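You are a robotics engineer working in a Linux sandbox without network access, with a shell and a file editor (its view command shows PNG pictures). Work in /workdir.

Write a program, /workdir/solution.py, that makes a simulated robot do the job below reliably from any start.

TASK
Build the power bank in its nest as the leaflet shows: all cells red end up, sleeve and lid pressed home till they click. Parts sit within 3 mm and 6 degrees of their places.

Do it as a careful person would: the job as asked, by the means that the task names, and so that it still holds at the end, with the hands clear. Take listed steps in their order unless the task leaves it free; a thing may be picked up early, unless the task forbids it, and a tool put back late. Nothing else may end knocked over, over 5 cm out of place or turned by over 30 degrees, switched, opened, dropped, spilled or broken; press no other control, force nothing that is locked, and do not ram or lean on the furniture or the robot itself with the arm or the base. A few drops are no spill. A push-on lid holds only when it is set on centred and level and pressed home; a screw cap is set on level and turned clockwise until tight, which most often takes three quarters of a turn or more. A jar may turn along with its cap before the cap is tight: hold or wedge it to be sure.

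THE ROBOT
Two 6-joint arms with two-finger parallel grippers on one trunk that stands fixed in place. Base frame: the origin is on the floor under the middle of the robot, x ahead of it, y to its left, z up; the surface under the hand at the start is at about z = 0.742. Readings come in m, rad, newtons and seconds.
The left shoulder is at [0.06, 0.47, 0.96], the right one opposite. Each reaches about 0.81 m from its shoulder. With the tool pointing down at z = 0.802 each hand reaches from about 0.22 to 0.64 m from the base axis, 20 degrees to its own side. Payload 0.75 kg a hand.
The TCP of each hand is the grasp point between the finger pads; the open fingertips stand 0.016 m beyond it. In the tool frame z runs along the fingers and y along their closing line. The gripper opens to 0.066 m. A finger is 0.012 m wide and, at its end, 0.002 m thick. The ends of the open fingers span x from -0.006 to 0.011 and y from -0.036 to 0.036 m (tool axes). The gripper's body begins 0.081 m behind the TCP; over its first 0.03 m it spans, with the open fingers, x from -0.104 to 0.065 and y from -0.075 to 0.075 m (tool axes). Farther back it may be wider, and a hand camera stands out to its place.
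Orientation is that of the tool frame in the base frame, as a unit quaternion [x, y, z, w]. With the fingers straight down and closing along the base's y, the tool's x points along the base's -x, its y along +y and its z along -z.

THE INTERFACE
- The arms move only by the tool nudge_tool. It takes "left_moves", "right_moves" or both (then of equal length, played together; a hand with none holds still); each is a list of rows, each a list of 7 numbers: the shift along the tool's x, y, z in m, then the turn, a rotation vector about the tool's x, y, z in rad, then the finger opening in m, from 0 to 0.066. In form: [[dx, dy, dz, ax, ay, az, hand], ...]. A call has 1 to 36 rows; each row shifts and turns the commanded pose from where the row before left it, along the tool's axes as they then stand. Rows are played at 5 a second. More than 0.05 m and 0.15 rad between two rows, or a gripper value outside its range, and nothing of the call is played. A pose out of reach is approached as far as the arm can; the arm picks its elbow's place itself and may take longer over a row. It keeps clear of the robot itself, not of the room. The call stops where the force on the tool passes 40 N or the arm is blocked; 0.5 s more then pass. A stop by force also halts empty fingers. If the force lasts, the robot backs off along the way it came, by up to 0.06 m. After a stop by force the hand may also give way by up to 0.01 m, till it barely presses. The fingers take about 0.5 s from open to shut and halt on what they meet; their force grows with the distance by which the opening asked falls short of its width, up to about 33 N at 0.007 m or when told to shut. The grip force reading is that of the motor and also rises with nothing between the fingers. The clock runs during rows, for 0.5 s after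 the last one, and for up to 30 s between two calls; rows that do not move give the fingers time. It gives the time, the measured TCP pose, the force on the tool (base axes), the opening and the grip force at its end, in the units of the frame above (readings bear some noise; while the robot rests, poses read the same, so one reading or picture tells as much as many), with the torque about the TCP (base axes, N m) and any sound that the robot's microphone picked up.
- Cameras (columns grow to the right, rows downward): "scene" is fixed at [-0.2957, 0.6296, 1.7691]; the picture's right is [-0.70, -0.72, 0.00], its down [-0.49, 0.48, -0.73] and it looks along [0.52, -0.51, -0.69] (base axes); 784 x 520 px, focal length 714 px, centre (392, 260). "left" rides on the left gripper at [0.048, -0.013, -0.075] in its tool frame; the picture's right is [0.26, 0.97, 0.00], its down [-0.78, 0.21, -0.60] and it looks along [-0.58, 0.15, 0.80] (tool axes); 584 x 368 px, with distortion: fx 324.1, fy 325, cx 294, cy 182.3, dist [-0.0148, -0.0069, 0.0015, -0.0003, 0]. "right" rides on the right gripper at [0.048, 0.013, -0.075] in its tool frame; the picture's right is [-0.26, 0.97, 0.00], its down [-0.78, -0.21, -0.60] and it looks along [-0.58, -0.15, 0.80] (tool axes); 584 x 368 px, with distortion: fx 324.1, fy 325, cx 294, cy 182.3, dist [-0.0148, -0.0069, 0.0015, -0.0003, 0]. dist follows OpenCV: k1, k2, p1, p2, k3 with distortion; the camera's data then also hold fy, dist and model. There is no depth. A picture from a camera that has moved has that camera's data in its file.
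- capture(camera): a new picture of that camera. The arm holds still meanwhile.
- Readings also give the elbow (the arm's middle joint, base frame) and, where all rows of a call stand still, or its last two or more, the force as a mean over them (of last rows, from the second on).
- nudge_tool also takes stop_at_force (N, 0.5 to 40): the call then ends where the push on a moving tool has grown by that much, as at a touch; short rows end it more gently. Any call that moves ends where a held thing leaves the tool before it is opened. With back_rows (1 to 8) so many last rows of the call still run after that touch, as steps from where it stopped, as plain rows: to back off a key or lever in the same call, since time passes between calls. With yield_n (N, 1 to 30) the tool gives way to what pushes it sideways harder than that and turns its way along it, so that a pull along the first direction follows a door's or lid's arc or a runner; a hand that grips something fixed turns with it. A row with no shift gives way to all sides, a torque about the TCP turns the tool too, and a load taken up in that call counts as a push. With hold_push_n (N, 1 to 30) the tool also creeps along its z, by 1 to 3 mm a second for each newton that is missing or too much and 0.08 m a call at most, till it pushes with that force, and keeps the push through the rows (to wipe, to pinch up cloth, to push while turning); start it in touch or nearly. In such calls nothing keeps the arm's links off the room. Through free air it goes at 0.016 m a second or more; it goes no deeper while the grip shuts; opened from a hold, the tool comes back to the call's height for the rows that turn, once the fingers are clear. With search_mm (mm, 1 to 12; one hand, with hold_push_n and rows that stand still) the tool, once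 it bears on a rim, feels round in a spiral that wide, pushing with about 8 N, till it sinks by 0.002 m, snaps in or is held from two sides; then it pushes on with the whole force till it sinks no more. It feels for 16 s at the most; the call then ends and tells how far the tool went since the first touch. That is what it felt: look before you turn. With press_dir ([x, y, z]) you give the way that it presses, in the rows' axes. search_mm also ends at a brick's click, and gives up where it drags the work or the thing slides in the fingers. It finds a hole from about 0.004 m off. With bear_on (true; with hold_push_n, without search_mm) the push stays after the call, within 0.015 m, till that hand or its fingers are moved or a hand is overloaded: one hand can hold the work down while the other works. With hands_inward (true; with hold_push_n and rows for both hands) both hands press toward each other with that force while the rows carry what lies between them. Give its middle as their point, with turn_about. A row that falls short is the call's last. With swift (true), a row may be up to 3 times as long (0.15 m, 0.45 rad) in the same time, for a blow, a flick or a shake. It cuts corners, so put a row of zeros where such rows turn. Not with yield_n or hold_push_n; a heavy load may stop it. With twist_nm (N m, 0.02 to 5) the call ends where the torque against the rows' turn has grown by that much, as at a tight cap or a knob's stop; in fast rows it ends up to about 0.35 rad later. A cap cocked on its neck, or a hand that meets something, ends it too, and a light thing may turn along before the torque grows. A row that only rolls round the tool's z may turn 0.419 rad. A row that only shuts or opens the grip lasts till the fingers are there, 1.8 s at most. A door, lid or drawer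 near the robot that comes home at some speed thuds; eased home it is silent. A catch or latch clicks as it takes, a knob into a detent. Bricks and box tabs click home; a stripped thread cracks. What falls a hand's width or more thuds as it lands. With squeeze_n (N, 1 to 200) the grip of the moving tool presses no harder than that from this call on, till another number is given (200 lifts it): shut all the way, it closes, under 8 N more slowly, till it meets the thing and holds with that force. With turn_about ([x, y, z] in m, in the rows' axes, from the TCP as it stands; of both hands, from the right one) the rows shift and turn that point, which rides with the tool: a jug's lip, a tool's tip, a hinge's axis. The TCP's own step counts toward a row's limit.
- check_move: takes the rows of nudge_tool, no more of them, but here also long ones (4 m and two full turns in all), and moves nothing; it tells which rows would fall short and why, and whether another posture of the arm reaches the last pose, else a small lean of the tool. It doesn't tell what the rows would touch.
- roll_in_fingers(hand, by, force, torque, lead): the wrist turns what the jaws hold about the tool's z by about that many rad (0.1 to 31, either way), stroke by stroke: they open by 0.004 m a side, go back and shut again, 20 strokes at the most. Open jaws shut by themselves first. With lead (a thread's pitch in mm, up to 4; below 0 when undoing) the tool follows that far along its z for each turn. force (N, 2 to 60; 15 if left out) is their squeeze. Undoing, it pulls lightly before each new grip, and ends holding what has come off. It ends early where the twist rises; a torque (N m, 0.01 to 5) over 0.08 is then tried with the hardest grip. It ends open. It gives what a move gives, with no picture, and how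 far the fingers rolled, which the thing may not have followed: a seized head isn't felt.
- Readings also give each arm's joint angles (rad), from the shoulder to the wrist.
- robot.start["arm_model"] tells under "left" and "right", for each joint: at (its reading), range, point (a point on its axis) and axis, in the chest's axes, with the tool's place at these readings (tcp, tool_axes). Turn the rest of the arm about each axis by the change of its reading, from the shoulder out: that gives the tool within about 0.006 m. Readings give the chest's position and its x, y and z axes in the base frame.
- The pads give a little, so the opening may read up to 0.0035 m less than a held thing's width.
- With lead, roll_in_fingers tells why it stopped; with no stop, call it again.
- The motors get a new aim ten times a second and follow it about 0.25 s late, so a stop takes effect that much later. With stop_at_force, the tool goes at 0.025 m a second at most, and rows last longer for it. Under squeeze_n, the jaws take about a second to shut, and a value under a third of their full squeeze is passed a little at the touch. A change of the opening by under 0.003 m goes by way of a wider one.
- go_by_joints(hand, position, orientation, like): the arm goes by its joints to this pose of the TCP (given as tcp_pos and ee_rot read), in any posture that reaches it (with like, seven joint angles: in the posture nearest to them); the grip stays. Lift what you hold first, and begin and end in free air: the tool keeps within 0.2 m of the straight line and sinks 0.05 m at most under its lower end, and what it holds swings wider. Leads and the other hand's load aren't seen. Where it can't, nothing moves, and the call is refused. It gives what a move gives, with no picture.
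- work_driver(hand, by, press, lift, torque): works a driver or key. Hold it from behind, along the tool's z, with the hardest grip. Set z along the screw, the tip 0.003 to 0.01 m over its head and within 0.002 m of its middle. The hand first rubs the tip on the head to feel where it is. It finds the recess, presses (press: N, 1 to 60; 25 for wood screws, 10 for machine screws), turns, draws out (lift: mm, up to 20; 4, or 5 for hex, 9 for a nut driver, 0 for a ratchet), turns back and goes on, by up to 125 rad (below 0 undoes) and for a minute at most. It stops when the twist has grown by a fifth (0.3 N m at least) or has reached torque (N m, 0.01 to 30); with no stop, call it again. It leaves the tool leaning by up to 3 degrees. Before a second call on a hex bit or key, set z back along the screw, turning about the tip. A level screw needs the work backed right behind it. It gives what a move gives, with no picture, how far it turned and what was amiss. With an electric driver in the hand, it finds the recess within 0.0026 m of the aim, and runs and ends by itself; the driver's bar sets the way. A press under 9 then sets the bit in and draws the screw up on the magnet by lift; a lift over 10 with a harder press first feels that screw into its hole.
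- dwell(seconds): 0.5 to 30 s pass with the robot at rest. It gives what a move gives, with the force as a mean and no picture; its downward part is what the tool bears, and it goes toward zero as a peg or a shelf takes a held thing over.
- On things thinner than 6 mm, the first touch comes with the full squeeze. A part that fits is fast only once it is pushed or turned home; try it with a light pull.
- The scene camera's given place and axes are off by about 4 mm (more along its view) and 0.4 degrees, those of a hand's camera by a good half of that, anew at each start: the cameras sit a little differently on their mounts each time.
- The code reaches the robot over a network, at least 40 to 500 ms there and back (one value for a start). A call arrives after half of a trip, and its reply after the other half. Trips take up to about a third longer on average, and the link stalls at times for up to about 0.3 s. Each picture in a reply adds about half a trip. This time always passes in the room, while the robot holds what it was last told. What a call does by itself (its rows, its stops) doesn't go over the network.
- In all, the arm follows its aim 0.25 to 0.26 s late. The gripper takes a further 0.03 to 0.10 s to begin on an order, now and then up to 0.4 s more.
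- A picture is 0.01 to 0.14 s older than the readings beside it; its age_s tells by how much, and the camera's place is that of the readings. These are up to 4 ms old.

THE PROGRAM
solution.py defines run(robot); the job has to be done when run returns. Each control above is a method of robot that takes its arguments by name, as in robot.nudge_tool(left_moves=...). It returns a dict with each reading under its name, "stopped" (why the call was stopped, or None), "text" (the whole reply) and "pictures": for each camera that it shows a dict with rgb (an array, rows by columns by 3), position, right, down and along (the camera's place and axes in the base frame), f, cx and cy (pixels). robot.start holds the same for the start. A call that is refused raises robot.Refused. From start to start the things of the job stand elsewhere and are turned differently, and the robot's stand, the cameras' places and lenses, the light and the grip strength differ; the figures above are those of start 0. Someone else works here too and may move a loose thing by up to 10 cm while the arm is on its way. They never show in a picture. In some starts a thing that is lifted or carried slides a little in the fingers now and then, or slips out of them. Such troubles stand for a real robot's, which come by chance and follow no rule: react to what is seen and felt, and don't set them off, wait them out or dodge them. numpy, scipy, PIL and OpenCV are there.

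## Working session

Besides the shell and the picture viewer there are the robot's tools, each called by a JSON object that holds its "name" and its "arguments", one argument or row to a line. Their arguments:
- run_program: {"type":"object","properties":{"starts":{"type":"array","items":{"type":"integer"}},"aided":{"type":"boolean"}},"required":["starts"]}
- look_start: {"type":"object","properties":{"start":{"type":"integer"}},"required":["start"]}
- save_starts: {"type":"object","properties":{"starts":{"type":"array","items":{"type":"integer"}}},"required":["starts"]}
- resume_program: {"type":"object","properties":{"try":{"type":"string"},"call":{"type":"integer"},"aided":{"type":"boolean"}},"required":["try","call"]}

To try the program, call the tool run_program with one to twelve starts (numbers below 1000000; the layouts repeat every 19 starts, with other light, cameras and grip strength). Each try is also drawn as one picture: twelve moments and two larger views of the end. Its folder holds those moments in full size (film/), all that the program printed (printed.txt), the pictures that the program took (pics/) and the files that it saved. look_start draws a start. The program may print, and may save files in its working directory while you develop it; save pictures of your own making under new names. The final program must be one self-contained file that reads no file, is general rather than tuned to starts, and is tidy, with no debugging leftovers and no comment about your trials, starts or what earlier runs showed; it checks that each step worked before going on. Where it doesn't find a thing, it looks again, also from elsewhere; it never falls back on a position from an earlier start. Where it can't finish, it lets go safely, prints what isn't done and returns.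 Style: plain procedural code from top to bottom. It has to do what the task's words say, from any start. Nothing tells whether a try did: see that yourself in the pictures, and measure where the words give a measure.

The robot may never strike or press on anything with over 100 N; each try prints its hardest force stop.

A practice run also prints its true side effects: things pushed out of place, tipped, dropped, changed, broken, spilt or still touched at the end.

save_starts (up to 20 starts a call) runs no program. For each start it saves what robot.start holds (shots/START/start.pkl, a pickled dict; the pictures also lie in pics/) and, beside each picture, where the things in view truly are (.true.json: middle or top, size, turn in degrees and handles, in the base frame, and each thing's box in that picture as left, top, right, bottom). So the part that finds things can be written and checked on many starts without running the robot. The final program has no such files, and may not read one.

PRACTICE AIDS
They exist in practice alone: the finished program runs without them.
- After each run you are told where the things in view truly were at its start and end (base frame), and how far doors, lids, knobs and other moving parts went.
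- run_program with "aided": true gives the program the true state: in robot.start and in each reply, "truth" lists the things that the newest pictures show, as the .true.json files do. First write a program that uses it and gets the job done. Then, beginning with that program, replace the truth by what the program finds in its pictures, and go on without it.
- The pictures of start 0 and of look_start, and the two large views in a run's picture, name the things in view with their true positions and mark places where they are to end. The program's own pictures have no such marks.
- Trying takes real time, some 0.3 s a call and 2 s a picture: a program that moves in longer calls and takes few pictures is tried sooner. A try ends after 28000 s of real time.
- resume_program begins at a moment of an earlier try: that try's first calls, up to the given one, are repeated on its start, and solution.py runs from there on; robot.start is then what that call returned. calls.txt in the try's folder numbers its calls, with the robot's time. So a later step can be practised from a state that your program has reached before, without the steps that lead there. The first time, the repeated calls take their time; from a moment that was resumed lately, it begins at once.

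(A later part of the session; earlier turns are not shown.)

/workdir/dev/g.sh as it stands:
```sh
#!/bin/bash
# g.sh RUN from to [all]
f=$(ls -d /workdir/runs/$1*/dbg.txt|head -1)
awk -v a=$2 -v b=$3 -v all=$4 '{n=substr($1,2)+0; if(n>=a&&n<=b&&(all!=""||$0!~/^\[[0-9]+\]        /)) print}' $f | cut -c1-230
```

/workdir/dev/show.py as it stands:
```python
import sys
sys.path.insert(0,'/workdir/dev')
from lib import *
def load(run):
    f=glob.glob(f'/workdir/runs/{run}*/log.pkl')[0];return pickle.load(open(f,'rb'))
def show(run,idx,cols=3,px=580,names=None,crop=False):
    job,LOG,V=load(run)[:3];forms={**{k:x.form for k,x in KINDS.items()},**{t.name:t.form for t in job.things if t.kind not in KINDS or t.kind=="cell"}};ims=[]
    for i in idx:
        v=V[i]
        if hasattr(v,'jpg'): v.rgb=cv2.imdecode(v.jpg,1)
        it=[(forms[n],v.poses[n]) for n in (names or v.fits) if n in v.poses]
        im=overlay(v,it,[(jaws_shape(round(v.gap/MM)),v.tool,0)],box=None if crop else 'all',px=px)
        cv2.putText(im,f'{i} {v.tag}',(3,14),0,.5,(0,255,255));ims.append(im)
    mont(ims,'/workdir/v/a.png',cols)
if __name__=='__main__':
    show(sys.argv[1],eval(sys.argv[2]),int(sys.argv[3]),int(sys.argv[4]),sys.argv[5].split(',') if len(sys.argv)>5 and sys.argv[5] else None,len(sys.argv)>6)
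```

```bash
cd /workdir; n=$(grep -n "== sleeve" runs/072_start139/dbg.txt | head -1 | cut -d: -f1); tail -n +$n runs/072_start139/dbg.txt | cut -c1-210 | head -130
```

```text
[748] == sleeve at 322.1 -330.7 781.5 yaw 18 tilt 0 right final True t 977
[752]   look123r: sleeve 0.91/1.0/1.1
[755]   look124r: sleeve 0.81/0.9/0.1
[755]        -1.0 -0.6 -36.8 p 0.4 s 7.6 F -4.9 -6.6 4.8
[756]        0.6 0.2 -30.0 p 1.2 s 8.0 F -4.8 -2.0 0.6
[757]        -0.2 1.3 -22.8 p 2.0 s 8.0 F -0.8 0.7 -0.3
[758]        -0.8 0.9 -15.0 p 2.2 s 7.5 F 3.9 0.2 1.6
[759]        -0.6 1.3 -7.8 p 2.5 s 3.9 F 6.4 1.2 1.0
[760]        0.2 -0.2 -4.1 p 2.7 s 2.5 F 5.2 1.5 1.1
[761]        0.4 -0.6 -1.0 p 2.1 s 1.5 F 3.6 0.4 0.4
[765]   look125r: 
[765]     load 0.31/0.8 False
[766]   look126r: 
[766]     load 0.43/0.8 False
[766]   held 0.6 0.0 -0.9 -0.0 0.2 -0.0 gap 0.0529
[766]   way sleeve held seat  right cost 3.3 final True tilt 23 camup True tip -0.1 0.0 56.0 lift 2 to 454.4 -2.7 755.4 t 0.4
[769]   look127r: nest? 0.54/0.6/0.0
[769]     load 0.43/0.8 False
[770]   look128r: nest? 0.55/0.6/0.0
[770]     load 0.43/0.8 False
[773]   look129r: nest? 0.53/0.4/0.0
[773]     load 0.86/0.8 True
[774]     load 0.87/0.8 True
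[774]   look130r: sleeve 0.87/0.8/0.0 nest? 0.80/0.1/0.0
[774]        1.2 3.4 -75.9 p -2.4 s 8.0  2.0 -10.3 1.6
[775]        0.6 1.7 -67.6 p -2.7 s 8.0  2.9 -14.1 8.3
[776]        0.1 1.1 -59.7 p -2.6 s 8.0  3.4 -9.1 -1.0
[777]        -0.4 0.4 -52.5 p -1.7 s 7.7  3.8 -9.8 3.0
[778]        -0.3 0.4 -44.9 p -1.7 s 7.6  4.5 -9.7 3.0
[779]        0.3 -0.4 -38.6 p -0.4 s 6.3  3.2 -7.8 3.7
[780]    STOP stopped in row 1 (right hand): the held thing left the tool; the commanded pose is now the measured one | t: 1018.4 left_tcp_pos: [0.2748, 0.448, 1.0097] left_ee_rot: [0.049, 0.996, -0.003, 0.069]
[780] !! Setback: the right arm did not get there (stopped in row 1 (right hand): the held thing left the tool; the commanded pose is now the measured one).
[780]   face 454.1 -2.4 798.1 sleeve None
[780]   face 454.1 -2.4 798.1 sleeve None
[780]   face 454.1 -2.4 798.1 sleeve None
[780]   LOSE sleeve at 454.1 -2.4 798.1 yaw -91 tilt 1
[784]   face 520.0 0.0 747.0 None left
[785]   look131l: nest 0.80/0.3/0.0 lid 0.98/0.2/0.2
[787]   face 380.0 0.0 747.0 None left
[788]   look132l: nest 0.92/0.7/0.0 lid 0.87/0.9/0.1
[791]   face 520.0 -60.0 747.0 None right
[792]   look133r: nest 0.87/0.6/0.0
[794]   face 440.4 -4.3 790.0 None right
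[795]   look134r: nest 0.89/0.7/0.0
[795]   FOUND sleeve at 466.1 -12.9 788.8 yaw -179 tilt 7
[795]   face 466.1 -12.9 788.8 sleeve None
[797]   face 443.7 -4.5 846.5 button right
[798]   look135r: nest? 0.25/0.1/0.0 button 0.85/1.0/0.1
[798]   way sleeve  seat  None t 13.4
[798]   way sleeve  seat  None t 12.3
[798]   way sleeve  seat free None t 12.3
[798] == slide sleeve at 466.1 -12.9 788.8 yaw -179 tilt 7 [[-25.0, 0.0], [-25.0, 0.0], [-25.0, 0.0], [-25.0, 0.0], [-24.0, -6.0], [-24.0, -6.0]]
[801]   look136r: sleeve? 0.30/0.2/0.0
[802]        1.2 0.2 -17.0 p -6.4 s 6.7 F 2.1 -6.3 -15.7
[803]        0.3 -1.1 -13.0 p -3.7 s 4.8 F -2.3 -4.9 -10.9
[804]    heard snap
[804]        0.6 -3.7 -12.6 p 0.5 s 0.0 F -7.0 -2.8 -3.8
[805]        0.7 -3.8 -12.6 p 0.5 s 0.0 F -11.5 -4.9 1.0
[806]        0.8 -3.8 -12.6 p 0.5 s 0.0 F -17.5 -9.0 9.9
[807]        1.1 -2.4 -12.6 p 0.5 s 4.6 F -15.5 -10.8 11.6
[808]        1.1 -2.1 -12.6 p 5.1 s 2.9 F -16.8 -0.4 9.7
[809]        1.1 -2.0 -12.7 p 8.0 s 0.0 F -17.1 5.4 8.6
[810]        1.1 -2.0 -12.6 p 7.9 s 0.1 F -17.8 5.1 7.4
[811]        0.0 -0.0 -12.6 p 8.0 s -1.0  -17.5 4.4 7.9
[812]        0.0 -0.0 -12.8 p 7.2 s -1.0  -15.8 2.3 7.0
[813]        0.0 -0.0 -12.7 p 6.1 s -1.0  -15.4 -0.2 6.8
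[827]        0.0 0.0 -15.3 p 6.1 s -1.0  27.2 -2.2 12.6
[828]        0.0 0.0 -16.2 p 6.0 s -1.0  21.8 -2.8 12.5
[829]        0.0 0.0 -16.6 p 5.4 s -1.0  19.2 -2.8 10.2
[835]        0.0 0.0 -16.2 p 2.8 s 1.2  -8.7 -4.5 5.3
[836]        0.0 0.0 -15.8 p 3.6 s 0.4  -10.7 -0.8 2.5
[837]        0.0 0.0 -15.7 p 3.9 s 0.1  -10.6 -0.2 2.5
[838]        0.0 0.0 -15.6 p 3.9 s 0.1  -10.6 0.1 1.4
[839]        0.0 0.0 -15.5 p 3.9 s 0.1  -11.0 0.9 1.3
[845]    heard thud, thud
[886]   LOSE sleeve at 466.1 -12.9 788.8 yaw -179 tilt 7
[886] !! Setback: no way is found to take the sleeve to its place.
[889]   face 520.0 10.0 747.0 None left
[890]   look137l: nest 0.85/0.6/0.0
[893]   face 380.0 -30.0 747.0 None right
[894]   look138r: nest? 0.36/0.7/0.0
[894]   FOUND stand at 471.0 244.6 752.8 yaw 89 tilt 0
[897]   face 471.0 244.6 752.8 stand left
[898]   look139l: nest 0.63/0.8/0.1 stand 1.00/0.8/1.3 lid? 0.27/1.0/0.1
[901]   face 330.0 -50.0 747.0 None right
[902]   look140r: nest? 0.30/0.6/0.0 stand 0.99/1.0/0.0 lid? 0.15/0.5/0.0
[904]   face 380.0 10.0 747.0 None right
[905]   look141r: nest? 0.37/0.7/0.0 stand 0.99/1.0/0.1
[908]   face 480.0 90.0 747.0 None left
[909]   look142l: nest 0.96/0.4/0.0 stand 1.00/0.3/0.0
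[911]   face 300.0 -80.0 747.0 None left
[912]   look143l: nest? 0.46/0.7/0.0 lid? 0.16/1.0/0.0
[915]   face 300.0 -170.0 747.0 None right
[916]   look144r: nest? 0.42/0.7/0.0 stand 0.99/1.0/0.0 lid? 0.18/1.0/0.0
[916]   LOSE lid at 336.2 -129.2 748.6 yaw 109 tilt 0
[916]   FOUND lid at 301.3 -145.6 748.8 yaw 109 tilt 0
[918]   face 301.3 -145.6 748.8 lid right
[919]   look145r: nest? 0.17/0.1/0.0 lid 0.85/1.0/0.3
[919]   face 448.3 13.9 763.9 None None
[919]   face 448.3 13.9 763.9 None None
[921]   face 280.0 -50.0 747.0 None right
[922]   look146r: nest? 0.45/0.8/0.0 stand? 1.00/0.1/0.0 lid 0.88/0.9/0.0
[924]   face 330.0 -120.0 747.0 None right
[925]   look147r: nest? 0.37/0.7/0.0 stand 0.99/1.0/0.0 lid 0.87/0.9/0.0
[927]   face 390.0 20.0 747.0 None right
[928]   look148r: nest? 0.40/0.8/0.0 stand 0.99/0.4/0.0
[930]   face 390.0 -70.0 747.0 None right
[931]   look149r: nest? 0.44/0.7/0.0 stand? 1.00/0.1/0.0
[933]   face 350.0 -30.0 747.0 None right
[934]   look150r: nest? 0.41/0.8/0.0 lid 0.85/0.8/0.0
[936]   face 413.2 -23.5 767.7 None right
[937]   look151r: nest? 0.30/0.7/0.0
[939]   face 340.0 -110.0 747.0 None right
[940]   look152r: nest 0.63/0.4/0.0 lid 0.87/1.0/0.2
[943]   face 413.2 -23.5 767.7 None left
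[944]   look153l: nest? 0.37/0.5/0.0
[947]   face 430.0 -100.0 747.0 None right
[948]   look154r: nest? 0.45/0.7/0.0 stand 1.00/0.4/0.0
[950]   face 290.0 -80.0 747.0 None right
[951]   look155r: nest 0.64/0.4/0.1 stand 0.99/0.9/0.3 lid 0.80/0.6/0.3
[953]   face 370.0 10.0 747.0 None right
[954]   look156r: nest? 0.24/0.5/0.0 stand 0.99/0.5/0.0
[956]   face 418.0 -38.2 777.5 None right
[957]   look157r: nest? 0.47/0.7/0.0 stand 0.99/0.9/0.0
[960]   face 420.0 90.0 747.0 None left
[961]   look158l: nest? 0.52/0.7/0.0 stand 0.99/0.6/0.1
[964]   face 418.0 -38.2 777.5 None right
[965]   look159r: nest? 0.35/0.7/0.0 stand 0.99/0.6/0.0
[968]   face 400.0 20.0 747.0 None left
[969]   look160l: nest 0.63/0.7/0.0 lid 0.90/1.0/0.1
```

```bash
cd /workdir && dev/g.sh 072_start139 660 748 | cut -c1-200 | tail -42; python dev/show.py 072_start139 "[122,124,125,127,129,130,131,133,134]" 3 600
```

```text
[664]   look111l: nest 0.95/0.3/0.0 red 0.83/0.6/0.2
[664]     load 0.89/0.7 True
[671]     load 0.88/0.7 True
[671]   look112l: button 0.88/0.7/0.0 nest 1.00/0.2/0.0 red 0.80/0.6/0.0
[689]   look113l: nest 0.92/0.3/0.0 red 0.86/0.6/0.1
[689]     load 0.88/0.8 True
[696]     load 0.88/0.8 True
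[696]   look114l: button 0.88/0.8/0.0 nest 0.98/0.2/0.0 red 0.82/0.6/0.0
[706]   look115l: nest 0.95/0.3/0.0 red 0.85/0.6/0.2
[706]     load 0.87/0.7 True
[711]     load 0.89/0.8 True
[711]   look116l: button 0.89/0.8/0.0 nest 0.98/0.2/0.0 red 0.83/0.6/0.0
[717]   at -0.8 -0.6 1.1 -0.1 -0.5 -0.0 lift 0.0012 p -3.0
[723]   look117l: nest 0.86/0.5/0.1 red 0.76/0.8/0.2 button 0.88/1.0/1.5
[723]   sits True -0.6 -0.9 -1.0 -0.5 3.7 0.0
[723]   OFF button red 0.4 -0.9 83.0 yaw 3.3 0.91/0.8
[723]   OFF button button -11.1 -1.6 86.5 yaw 0.8 0.82/1.0
[723] == square
[726]   face 454.8 -3.4 841.6 red right
[727]   look118r: nest? 0.97/0.1/0.0 red 0.82/0.8/0.6
[730]   look119r: nest 0.83/0.7/0.0 lid 0.91/0.9/0.2
[733]   look120r: nest 0.79/0.4/0.0 lid 0.84/0.5/0.0
[744]   look121r: nest 0.85/0.6/0.0 red 0.89/0.9/1.6 button 0.78/1.0/3.0
[744]   sits True -0.8 -0.6 -2.5 -1.8 -1.0 0.0
[744]   OFF button red 1.3 -1.3 83.2 yaw 1.7 0.89/0.9
[744]   OFF button button -10.7 -2.0 86.5 yaw 1.7 0.74/1.0
[747]   face 455.6 -4.0 841.6 red left
[748]   look122l: nest? 1.00/0.0/0.1 red 0.86/0.9/1.3
[748]   twist 1.4
[748]   way sleeve  seat  right cost 3.9 final True tilt 24 camup True tip 0.0 0.0 57.0 lift 2 to 454.4 -2.7 755.4 t 0.4
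[748] == sleeve at 322.1 -330.7 781.5 yaw 18 tilt 0 right final True t 977
```

View /workdir/v/a.png

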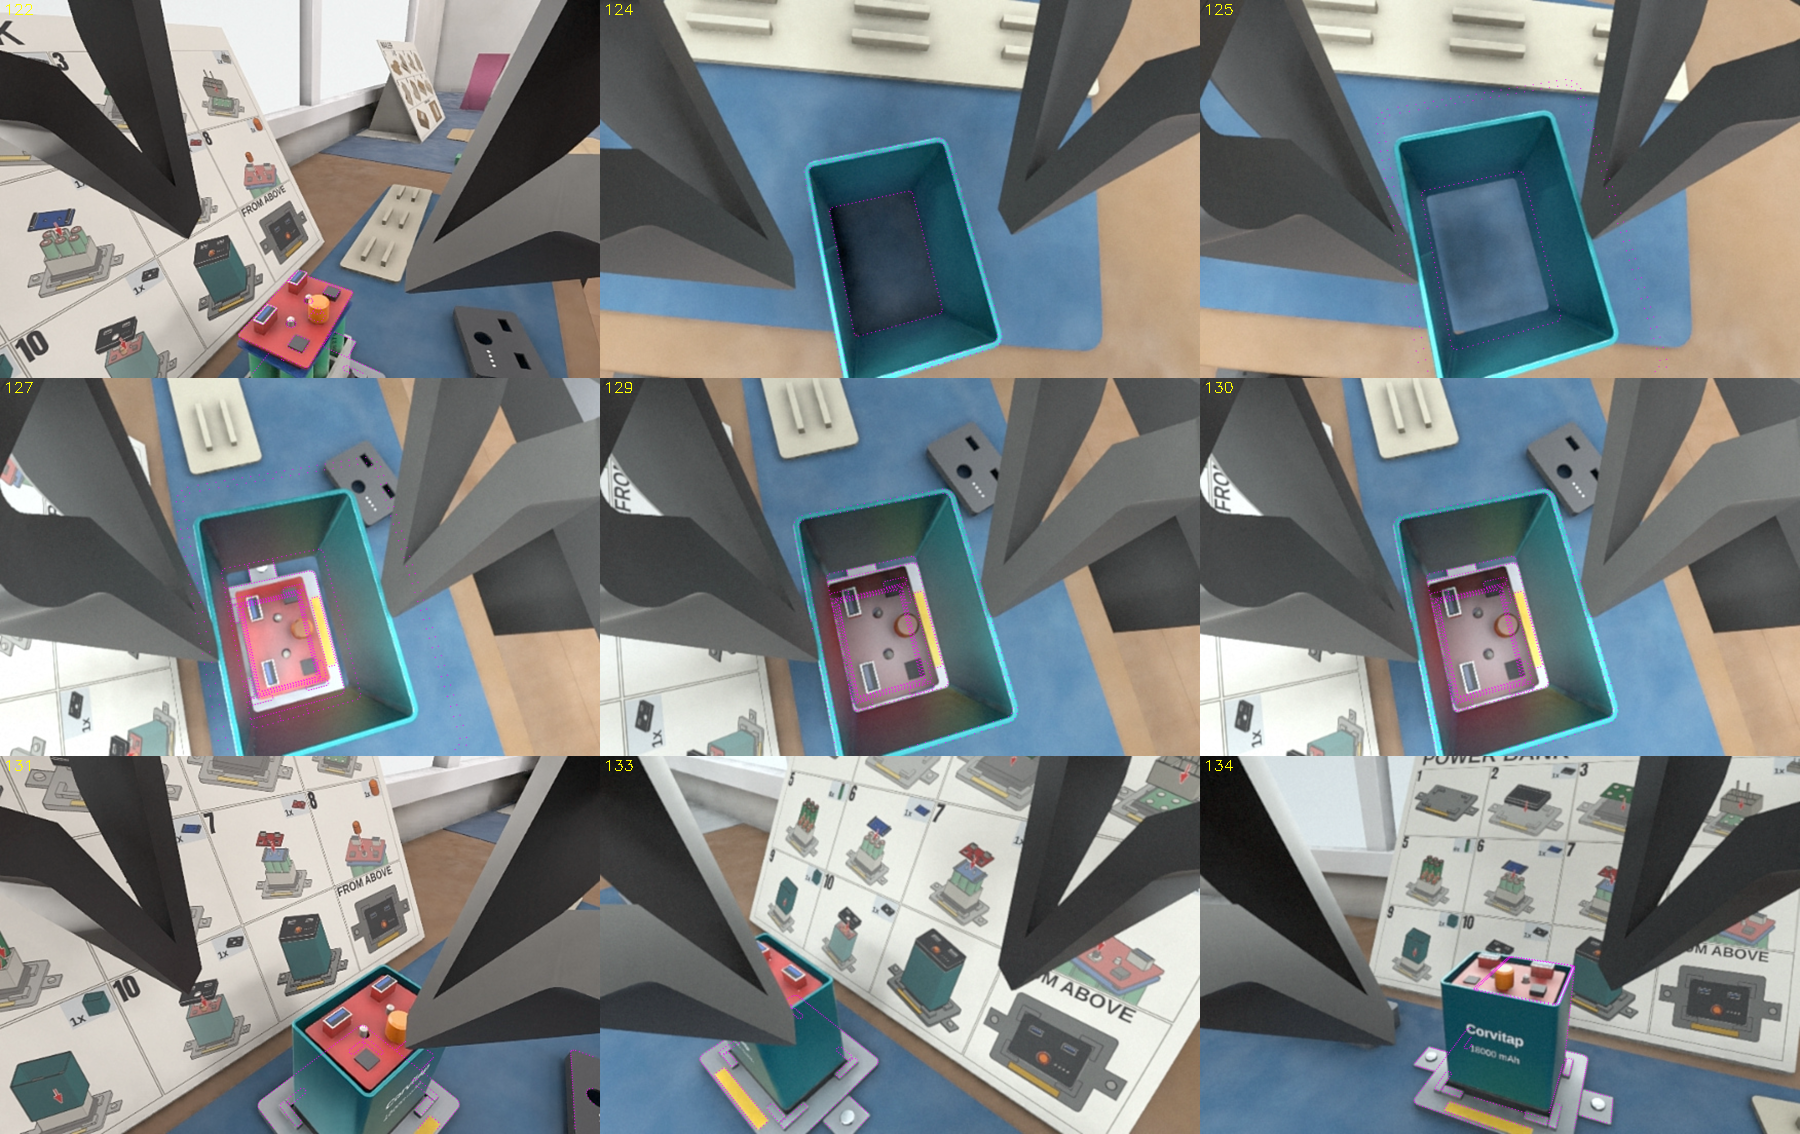

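```bash
cd /workdir && n=$(grep -n "STOP" runs/072_start140/dbg.txt | head -1 | cut -d: -f1); sed -n "$((n-32)),$((n+25))p" runs/072_start140/dbg.txt | cut -c1-220
```

```text
[63]        -1.3 0.8 -3.0 p -4.8 s 0.0 F 2.8 -7.4 -12.4
[64]        -1.4 1.0 -3.1 p -4.7 s 0.0 F 3.7 -10.2 -6.6
[65]        -1.6 0.5 -3.1 p -4.7 s 0.0 F 3.8 -16.2 5.1
[66]        3.4 -0.3 1.3 p -9.1 s -0.0 F 4.6 -22.1 0.5
[70]   look17l: 
[70]     load 0.96/0.4 True
[70]   held -3.4 -0.1 -0.2 0.2 0.1 -0.0 gap 0.0169
[70]   way cell 1 held aside  left cost 14.3 final False tilt 10 camup False tip 4.5 -1.1 53.3 lift 0 to 387.9 383.9 751.1 t 2.1
[73]   look18l: 
[73]     load 0.92/0.4 True
[76]   look19l: 
[76]     load 0.96/0.4 True
[76]        -2.5 0.2 -18.9 p 0.7 s 7.3 F -4.8 0.3 0.8
[77]        0.4 0.6 -12.5 p 1.7 s 6.3 F -3.3 4.3 -1.0
[78]        0.9 0.3 -4.9 p 0.5 s 2.5 F 2.5 0.6 -2.0
[79]        3.0 -0.6 -1.3 p -0.1 s 2.5 F 3.0 -0.5 -5.7
[80]        2.4 -0.7 -0.7 p 1.8 s 2.2 F 2.4 8.3 -11.6
[81]   at -1.5 0.8 -1.0 0.2 0.6 0.0 lift 0.0 p 2.6
[88]   look20l: cell 1 0.99/0.5/0.8
[88]   way cell 1  aside  left cost 3.5 final False tilt 50 camup True tip 3.1 0.0 53.4 lift 0 to 330.0 380.0 742.0 t 1.7
[88] == cell 1 at 359.4 401.1 751.9 yaw -121 tilt 90 left final False t 149
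[91]   look21l: nest 0.77/0.2/0.2 stand 0.94/0.4/0.5 cage 0.96/0.5/0.3 cell 1 1.00/0.4/4.1 cell 2 0.84/0.9/1.1 cell 4 0.78/0.7/0.9 cell 5 0.79/0.4/0.3
[94]   look22l: stand 0.89/0.3/0.4 cage 0.91/0.4/0.1 cell 1 0.87/1.0/1.7 cell 2 0.77/1.0/0.2 cell 4 0.83/0.4/0.2 cell 5? 0.92/0.1/0.2
[94]        -1.6 -1.9 -27.4 p -3.9 s 8.0 F -4.7 -3.6 -2.3
[95]        -2.4 -0.8 -20.1 p -3.1 s 8.0 F -1.7 -1.9 -0.6
[96]        -1.6 0.8 -13.1 p -2.1 s 6.6 F 1.1 0.0 0.4
[97]        -0.3 0.0 -6.3 p -2.5 s 3.1 F -2.7 -5.0 -1.6
[98]        0.9 0.0 -2.6 p -3.1 s 2.5 F -2.9 -6.5 -3.5
[99]        0.3 -0.4 -1.3 p -1.9 s 1.8 F -4.8 -1.0 -6.1
[100]        0.2 -0.4 -1.2 p -0.2 s 1.7 F -6.7 8.2 -6.9
[101]        -0.1 -0.7 -0.9 p 1.2 s 1.4 F -10.8 15.0 -8.4
[102]        -0.2 -0.8 -0.6 p 2.3 s 1.1 F -15.0 19.1 -9.3
[103]    STOP stopped in row 1 (left hand): the force on the tool passed its limit at 44 N (the readings are from after the stop); the commanded pose is now the measured one | t: 174.1 left_tcp_pos: [0.3326, 0.4191, 0.76
[103] !! Setback: the left arm did not get there (stopped in row 1 (left hand): the force on the tool passed its limit at 44 N (the readings are from after the stop); the commanded pose is now the measured one).
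[108]   face 357.0 401.8 751.2 cell 1 left
[109]   look23l: stand 1.00/0.4/0.6 cage 1.00/0.2/0.8 cap 0.75/0.2/0.3 cell 1 0.77/1.0/4.8 cell 2 0.96/0.3/0.6 cell 4 0.84/0.6/0.7
[109]   way cell 1  aside  left cost 4.5 final False tilt 70 camup False tip 3.8 0.0 54.6 lift 0 to 340.0 380.0 742.0 t 1.7
[109] == cell 1 at 357.5 399.3 748.9 yaw -127 tilt 89 left final False t 185
[113]   look24l: cell 1 0.82/0.7/2.1
[116]   look25l: cell 1 0.87/0.7/2.0
[116]        -3.0 0.3 -27.0 p 0.3 s 7.7 F -0.1 -2.4 7.9
[117]        1.8 0.8 -18.9 p -0.1 s 8.0 F 4.6 -4.1 8.9
[118]        3.4 0.1 -10.2 p -0.8 s 0.0 F 5.7 -2.3 2.3
[119]        3.8 -0.4 -9.3 p -1.7 s 0.0 F 4.3 -1.7 -5.5
[120]        1.2 0.5 -9.4 p -1.6 s 4.7 F -0.7 1.5 -11.3
[121]        1.6 1.1 -4.4 p -1.9 s 0.0 F 0.7 -0.2 -11.7
[122]        0.9 1.0 -3.4 p -2.9 s 0.0 F 4.1 -3.6 -13.0
[123]        -0.3 0.7 -3.5 p -2.8 s 2.5 F 6.2 -3.3 -12.5
[124]        0.3 0.3 -2.0 p -1.8 s 2.5 F 5.6 0.1 -11.8
[128]   look26l: 
[128]     load 0.92/0.5 True
[128]   held 0.5 0.6 -2.8 -0.1 1.5 0.7 gap 0.0169
[128]   way cell 1 held aside  left cost 3.4 final False tilt 71 camup False tip 5.2 0.1 54.3 lift 0 to 340.0 380.0 742.0 t 1.8
[132]   look27l: 
[132]     load 0.82/0.5 True
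[135]   look28l: 
[135]     load 0.83/0.5 True
[135]        -2.4 -1.3 -15.3 p -2.2 s 7.7 F 2.0 -4.5 -6.6
```

```bash
cd /workdir; wc -l src/*.py; cat dev/mk.sh; cat src/m_search.py
```

```text
    95 src/a_geom.py
   150 src/b_shape.py
   187 src/c_parts.py
    68 src/d_kin.py
   196 src/e_vision.py
   128 src/f_belief.py
   136 src/g_motion.py
    51 src/h_look.py
   138 src/i_room.py
   162 src/j_plan.py
   338 src/l_find.py
   187 src/m_search.py
   292 src/n_handle.py
   448 src/o_main.py
  2576 total
#!/bin/bash
cd /workdir
python - "$@" <<'P'
import glob,sys,ast
s='\n\n\n'.join(open(f).read().strip('\n') for f in sorted(glob.glob('src/*.py'))+sys.argv[1:])+'\n'
ast.parse(s);open('solution.py','w').write(s)
P
# ----------------------------------------------------------------------------
# Searching: where to point a camera, and what to conclude from what it shows.
# ----------------------------------------------------------------------------

FIRST_VIEWS = (  # the point looked at, heading and slant in degrees, and distance; for the left arm
    ((0.42, 0.10), -15, 33, 0.40), ((0.28, 0.08), -20, 18, 0.35), ((0.30, 0.34), 0, 15, 0.35),
    ((0.43, 0.34), 0, 28, 0.37), ((0.59, 0.32), 0, 42, 0.42), ((0.60, 0.10), -10, 48, 0.55))


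def loose_things(job):
    return [thing for thing in known(job) if thing.width and not thing.holder and not thing.built]


def is_sure(thing):
    """A thing is surely there once it has been seen from two directions."""
    return thing.ends_seen > 0 and (np.array(thing.sightings) @ thing.sightings[0]).min() < np.cos(10 * DEG)


def lose(job, thing):
    """Forgets where a thing is; the search for it will begin there."""
    near = np.exp(-(np.linalg.norm((GROUND - middle_of(thing))[..., :2], axis=2) / 0.12) ** 2)
    job.unseen = np.maximum(job.unseen * (0.25 if thing.fallen or is_sure(thing) else 1), 0.1 + near)
    job.mat &= near < 0.88
    thing.pose = thing.holder = None
    job.hints, job.followed = [], []


def unsettle(job, thing):
    """Has a thing looked for afresh from the side before anything relies on its place."""
    doubt(job, thing, free_axes(thing, thing.pose, (4, 4, 2), 3, 5))
    thing.sightings, thing.misses = thing.sightings[-1:], 0


def mistaken(job, view, thing, fit):
    """Whether the thing turned half round, or another of its colour and width, fits the picture better."""
    blinds, spread = blinds_for(job, view, thing), at_rest(thing, thing.pose, 1.5, 1.5)
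    rivals = [locate(view, other.form, thing.pose @ level((0, 0, 0), yaw), spread, blinds)
              for other in job.things if (other.colour, other.width) == (thing.colour, thing.width) and not other.built
              for yaw in (0, np.pi)[other is thing:3 - min(other.folds, 2)]]
    return any(rival.support > fit.support + 0.06 for rival in filter(None, rivals))


def note_ground(job, view):
    """Keeps the maps of where bare mat is, and of where nobody has looked yet or something new lies."""
    points = GROUND.reshape(-1, 3)
    blinds = [(form, T, 4 * MM) for form, T, _ in blinds_for(job, view)]
    away = np.linalg.norm(points - view.pose[:3, 3], axis=1)
    seen = unhidden(view, points, blinds) & (away < 0.5)
    bare = share_of(view, "mat", points[seen, None]) > 0.5
    job.unseen.flat[seen] = np.where(job.mat.flat[seen] & ~bare, 0.5, job.unseen.flat[seen] * away[seen] * 1.2)
    job.mat.flat[seen] = bare
    for thing in loose_things(job):
        if lies_flat(thing, thing.pose):
            job.mat.flat[hidden(thing.form, thing.pose, middle_of(thing) + 3 * UP, points, 8 * MM)] = True


def take_stock(job, arm):
    """One picture of the table: confirms things, forgets those that are not there, and finds new ones."""
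    things = [thing for thing in known(job) if thing.kind in ("nest", "stand")] + loose_things(job)
    view = look(job, arm, things)
    for thing in things:
        fit = view.fits[thing.name]
        if fit and fit.shown > 0.6 and in_range(view, thing, middle_of(thing)):
            has_rivals = thing.width and thing.folds < ROUND and not is_lying(thing)
            if fit.counts and has_rivals and mistaken(job, view, thing, fit):
                thing.misses = 2
            elif fit.counts and fit.support > thing.good - 0.1:
                note_sighting(job, view, thing)
            elif fit.shown > 0.8 and not fit.counts and not thing.built:
                thing.misses += 1
        if thing.misses >= min(len(thing.sightings), 2):
            lose(job, thing)
    discover(job, view)
    note_ground(job, view)
    return view


def camera_toward(target, heading, slant, distance):
    """A camera pose that shows the target in the part of the picture that the fingers leave free."""
    ray = about_z(heading) @ about_y(np.pi - slant) @ UP
    return pose(target - distance * ray, about_z(heading) @ about_y(np.pi - slant - 17 * DEG) @ about_z(np.pi / 2))


def face(job, target, distance, thing=None):
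    """Takes a free hand to where its camera sees the target, from a direction not yet tried; gives its arm."""
    cameras = np.array([camera_toward(target, heading * DEG, slant * DEG, distance * farther)
                        for heading in range(0, 360, 20) for slant in (8, 22, 36, 50) for farther in (1, 1.3)])
    rays = unit(target - cameras[:, :3, 3])
    shunned = [ray for point, ray in job.faced[-30:] if size(point - target) < 0.04]
    shunned += thing.sightings if thing else []
    costs = sum(3 * np.exp((rays @ ray - 1) / 0.03) for ray in shunned) + np.tile((0, 1), len(rays) // 2)
    if thing and (not thing.ends_seen or is_lying(thing) and thing.folds < ROUND):
        costs = costs + 5 * (np.abs(rays @ thing.pose[:3, 2]) < 0.5)
    options = []
    for arm in job.arms.values():
        tools = cameras @ inv(arm.mount)
        effort = 0.3 * np.linalg.norm(motor_angles(arm, tools) - arm.joints, axis=1) + posture_cost(arm, tools)
        options += [(cost, arm, tool, ray) for cost, tool, ray in zip(costs + effort, tools, rays)
                    if np.isfinite(cost) and not load_of(job, arm)]
    cloud, others = cloud_of(known(job)), [other for other in known(job) if other is not thing]
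    for _, arm, tool, ray in sorted(options, key=lambda option: option[0]):
        eye = (tool @ arm.mount)[:3, 3]
        if (not any(hidden(other.form, pose_of(other), eye, target[None] - 12 * MM * ray, 3 * MM) for other in others)
                and room_at(job, arm, motor_angles(arm, tool), cloud) > 25 * MM):
            job.faced.append((target, ray))
            arm.opening = WIDE_OPEN
            travel(job, arm, tool)
            return arm
    return None


def least_seen(job):
    """The patch of open table that most needs a look; on or near the mat, and rather where no mat showed."""
    points = GROUND.reshape(-1, 3)
    for thing in known(job):
        job.unseen.flat[hidden(thing.form, pose_of(thing), middle_of(thing) + 3 * UP, points, 4 * MM)] = 0
    beside_mat = cv2.distanceTransform(np.uint8(~job.mat), cv2.DIST_L2, 3) * PITCH
    aside = np.maximum(np.abs(GROUND[..., 1] - job.named["leaflet"].pose[1, 3]) - 0.4, 0)
    need = job.unseen ** 2 * (3 - 2 * job.mat) / (1 + (beside_mat / 0.06) ** 2 + (aside / 0.04) ** 2)
    inside = within_bounds(job, GROUND)
    return points[(cv2.GaussianBlur(need * inside, (0, 0), 2) * inside).argmax()]


def best_hint(job):
    """The most promising near miss of a thing that is still missing; each place is looked at twice at most."""
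    missing = {thing.kind for thing in job.things if thing.pose is None}
    hints = [hint for hint in job.hints
             if hint.thing.kind in missing and within_bounds(job, hint.pose[:3, 3])
             and sum(size(point - hint.pose[:3, 3]) < 0.04 for point in job.followed) < 2
             and not overlaps(job, hint.thing, hint.pose)]
    return max(hints, key=lambda hint: hint.promise + (hint.thing.kind == "stand"), default=None)


def look_at(job, target, distance, thing=None):
    with contextlib.suppress(Trouble):
        arm = face(job, target, distance, thing)
        if arm:
            take_stock(job, arm)


def search(job, most=40):
    """Looks round till every thing has been found and seen from two sides, with so many pictures at most.
    A part that stays missing is taken to have fallen. The cell stand is only in the way, so it is looked
    for only where there is a hint of it."""
    for count in range(most):
        for thing in job.things:
            thing.fallen |= count == 14 and thing.pose is None and thing.width > 0
        thing = next((thing for thing in known(job) if thing.kind in KINDS and not is_sure(thing)), None)
        missing, hint = any(thing.pose is None for thing in job.things if thing.kind != "stand"), best_hint(job)
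        if hint and (hint.thing.kind == "stand" or not thing and count % 3 < 2):
            job.followed.append(hint.pose[:3, 3])
            look_at(job, apply(hint.pose, hint.thing.form["middle"]), 0.17 + hint.thing.form["radius"])
        elif thing:
            sightings = len(thing.sightings)
            look_at(job, middle_of(thing), 0.17 + thing.form["radius"], thing)
            if thing.pose is not None and len(thing.sightings) == sightings:
                thing.misses += 0.5
                if thing.misses >= 1.5:
                    lose(job, thing)
        elif missing:
            target = least_seen(job)
            look_at(job, target + 5 * MM * UP, 0.28)
            job.unseen[np.linalg.norm(GROUND - target, axis=2) < 0.04] *= 0.5
        else:
            return


def survey(job):
    """A first look from high above the near edge of the table, where nothing tall can be in the way."""
    views = []
    for arm, side in zip(job.arms.values(), SIDES):
        for (x, y), heading, slant, distance in FIRST_VIEWS:
            camera = camera_toward(np.array([x, side * y, TABLE]), side * heading * DEG, slant * DEG, distance)
            with contextlib.suppress(Trouble):
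                travel(job, arm, camera @ inv(arm.mount))
            views.append(take_stock(job, arm))
            views[-1].evidence, views[-1].colours = {}, {}
    leaflet, T = job.named["leaflet"], find_leaflet(views)
    for thing in known(job):
        if hidden(leaflet.form, T, views[-1].pose[:3, 3], middle_of(thing)[None], -10 * MM) and not is_sure(thing):
            lose(job, thing)
    for arm in job.arms.values():
        arm.fence = T[0, 3] + 75 * MM
    if job.named["nest"].pose is None:
        believe(job, leaflet, T, spread_of(0, 0))
    else:
        believe_on(job, leaflet, job.named["nest"], inv(job.named["nest"].pose) @ T, spread_of(0, 0))
```

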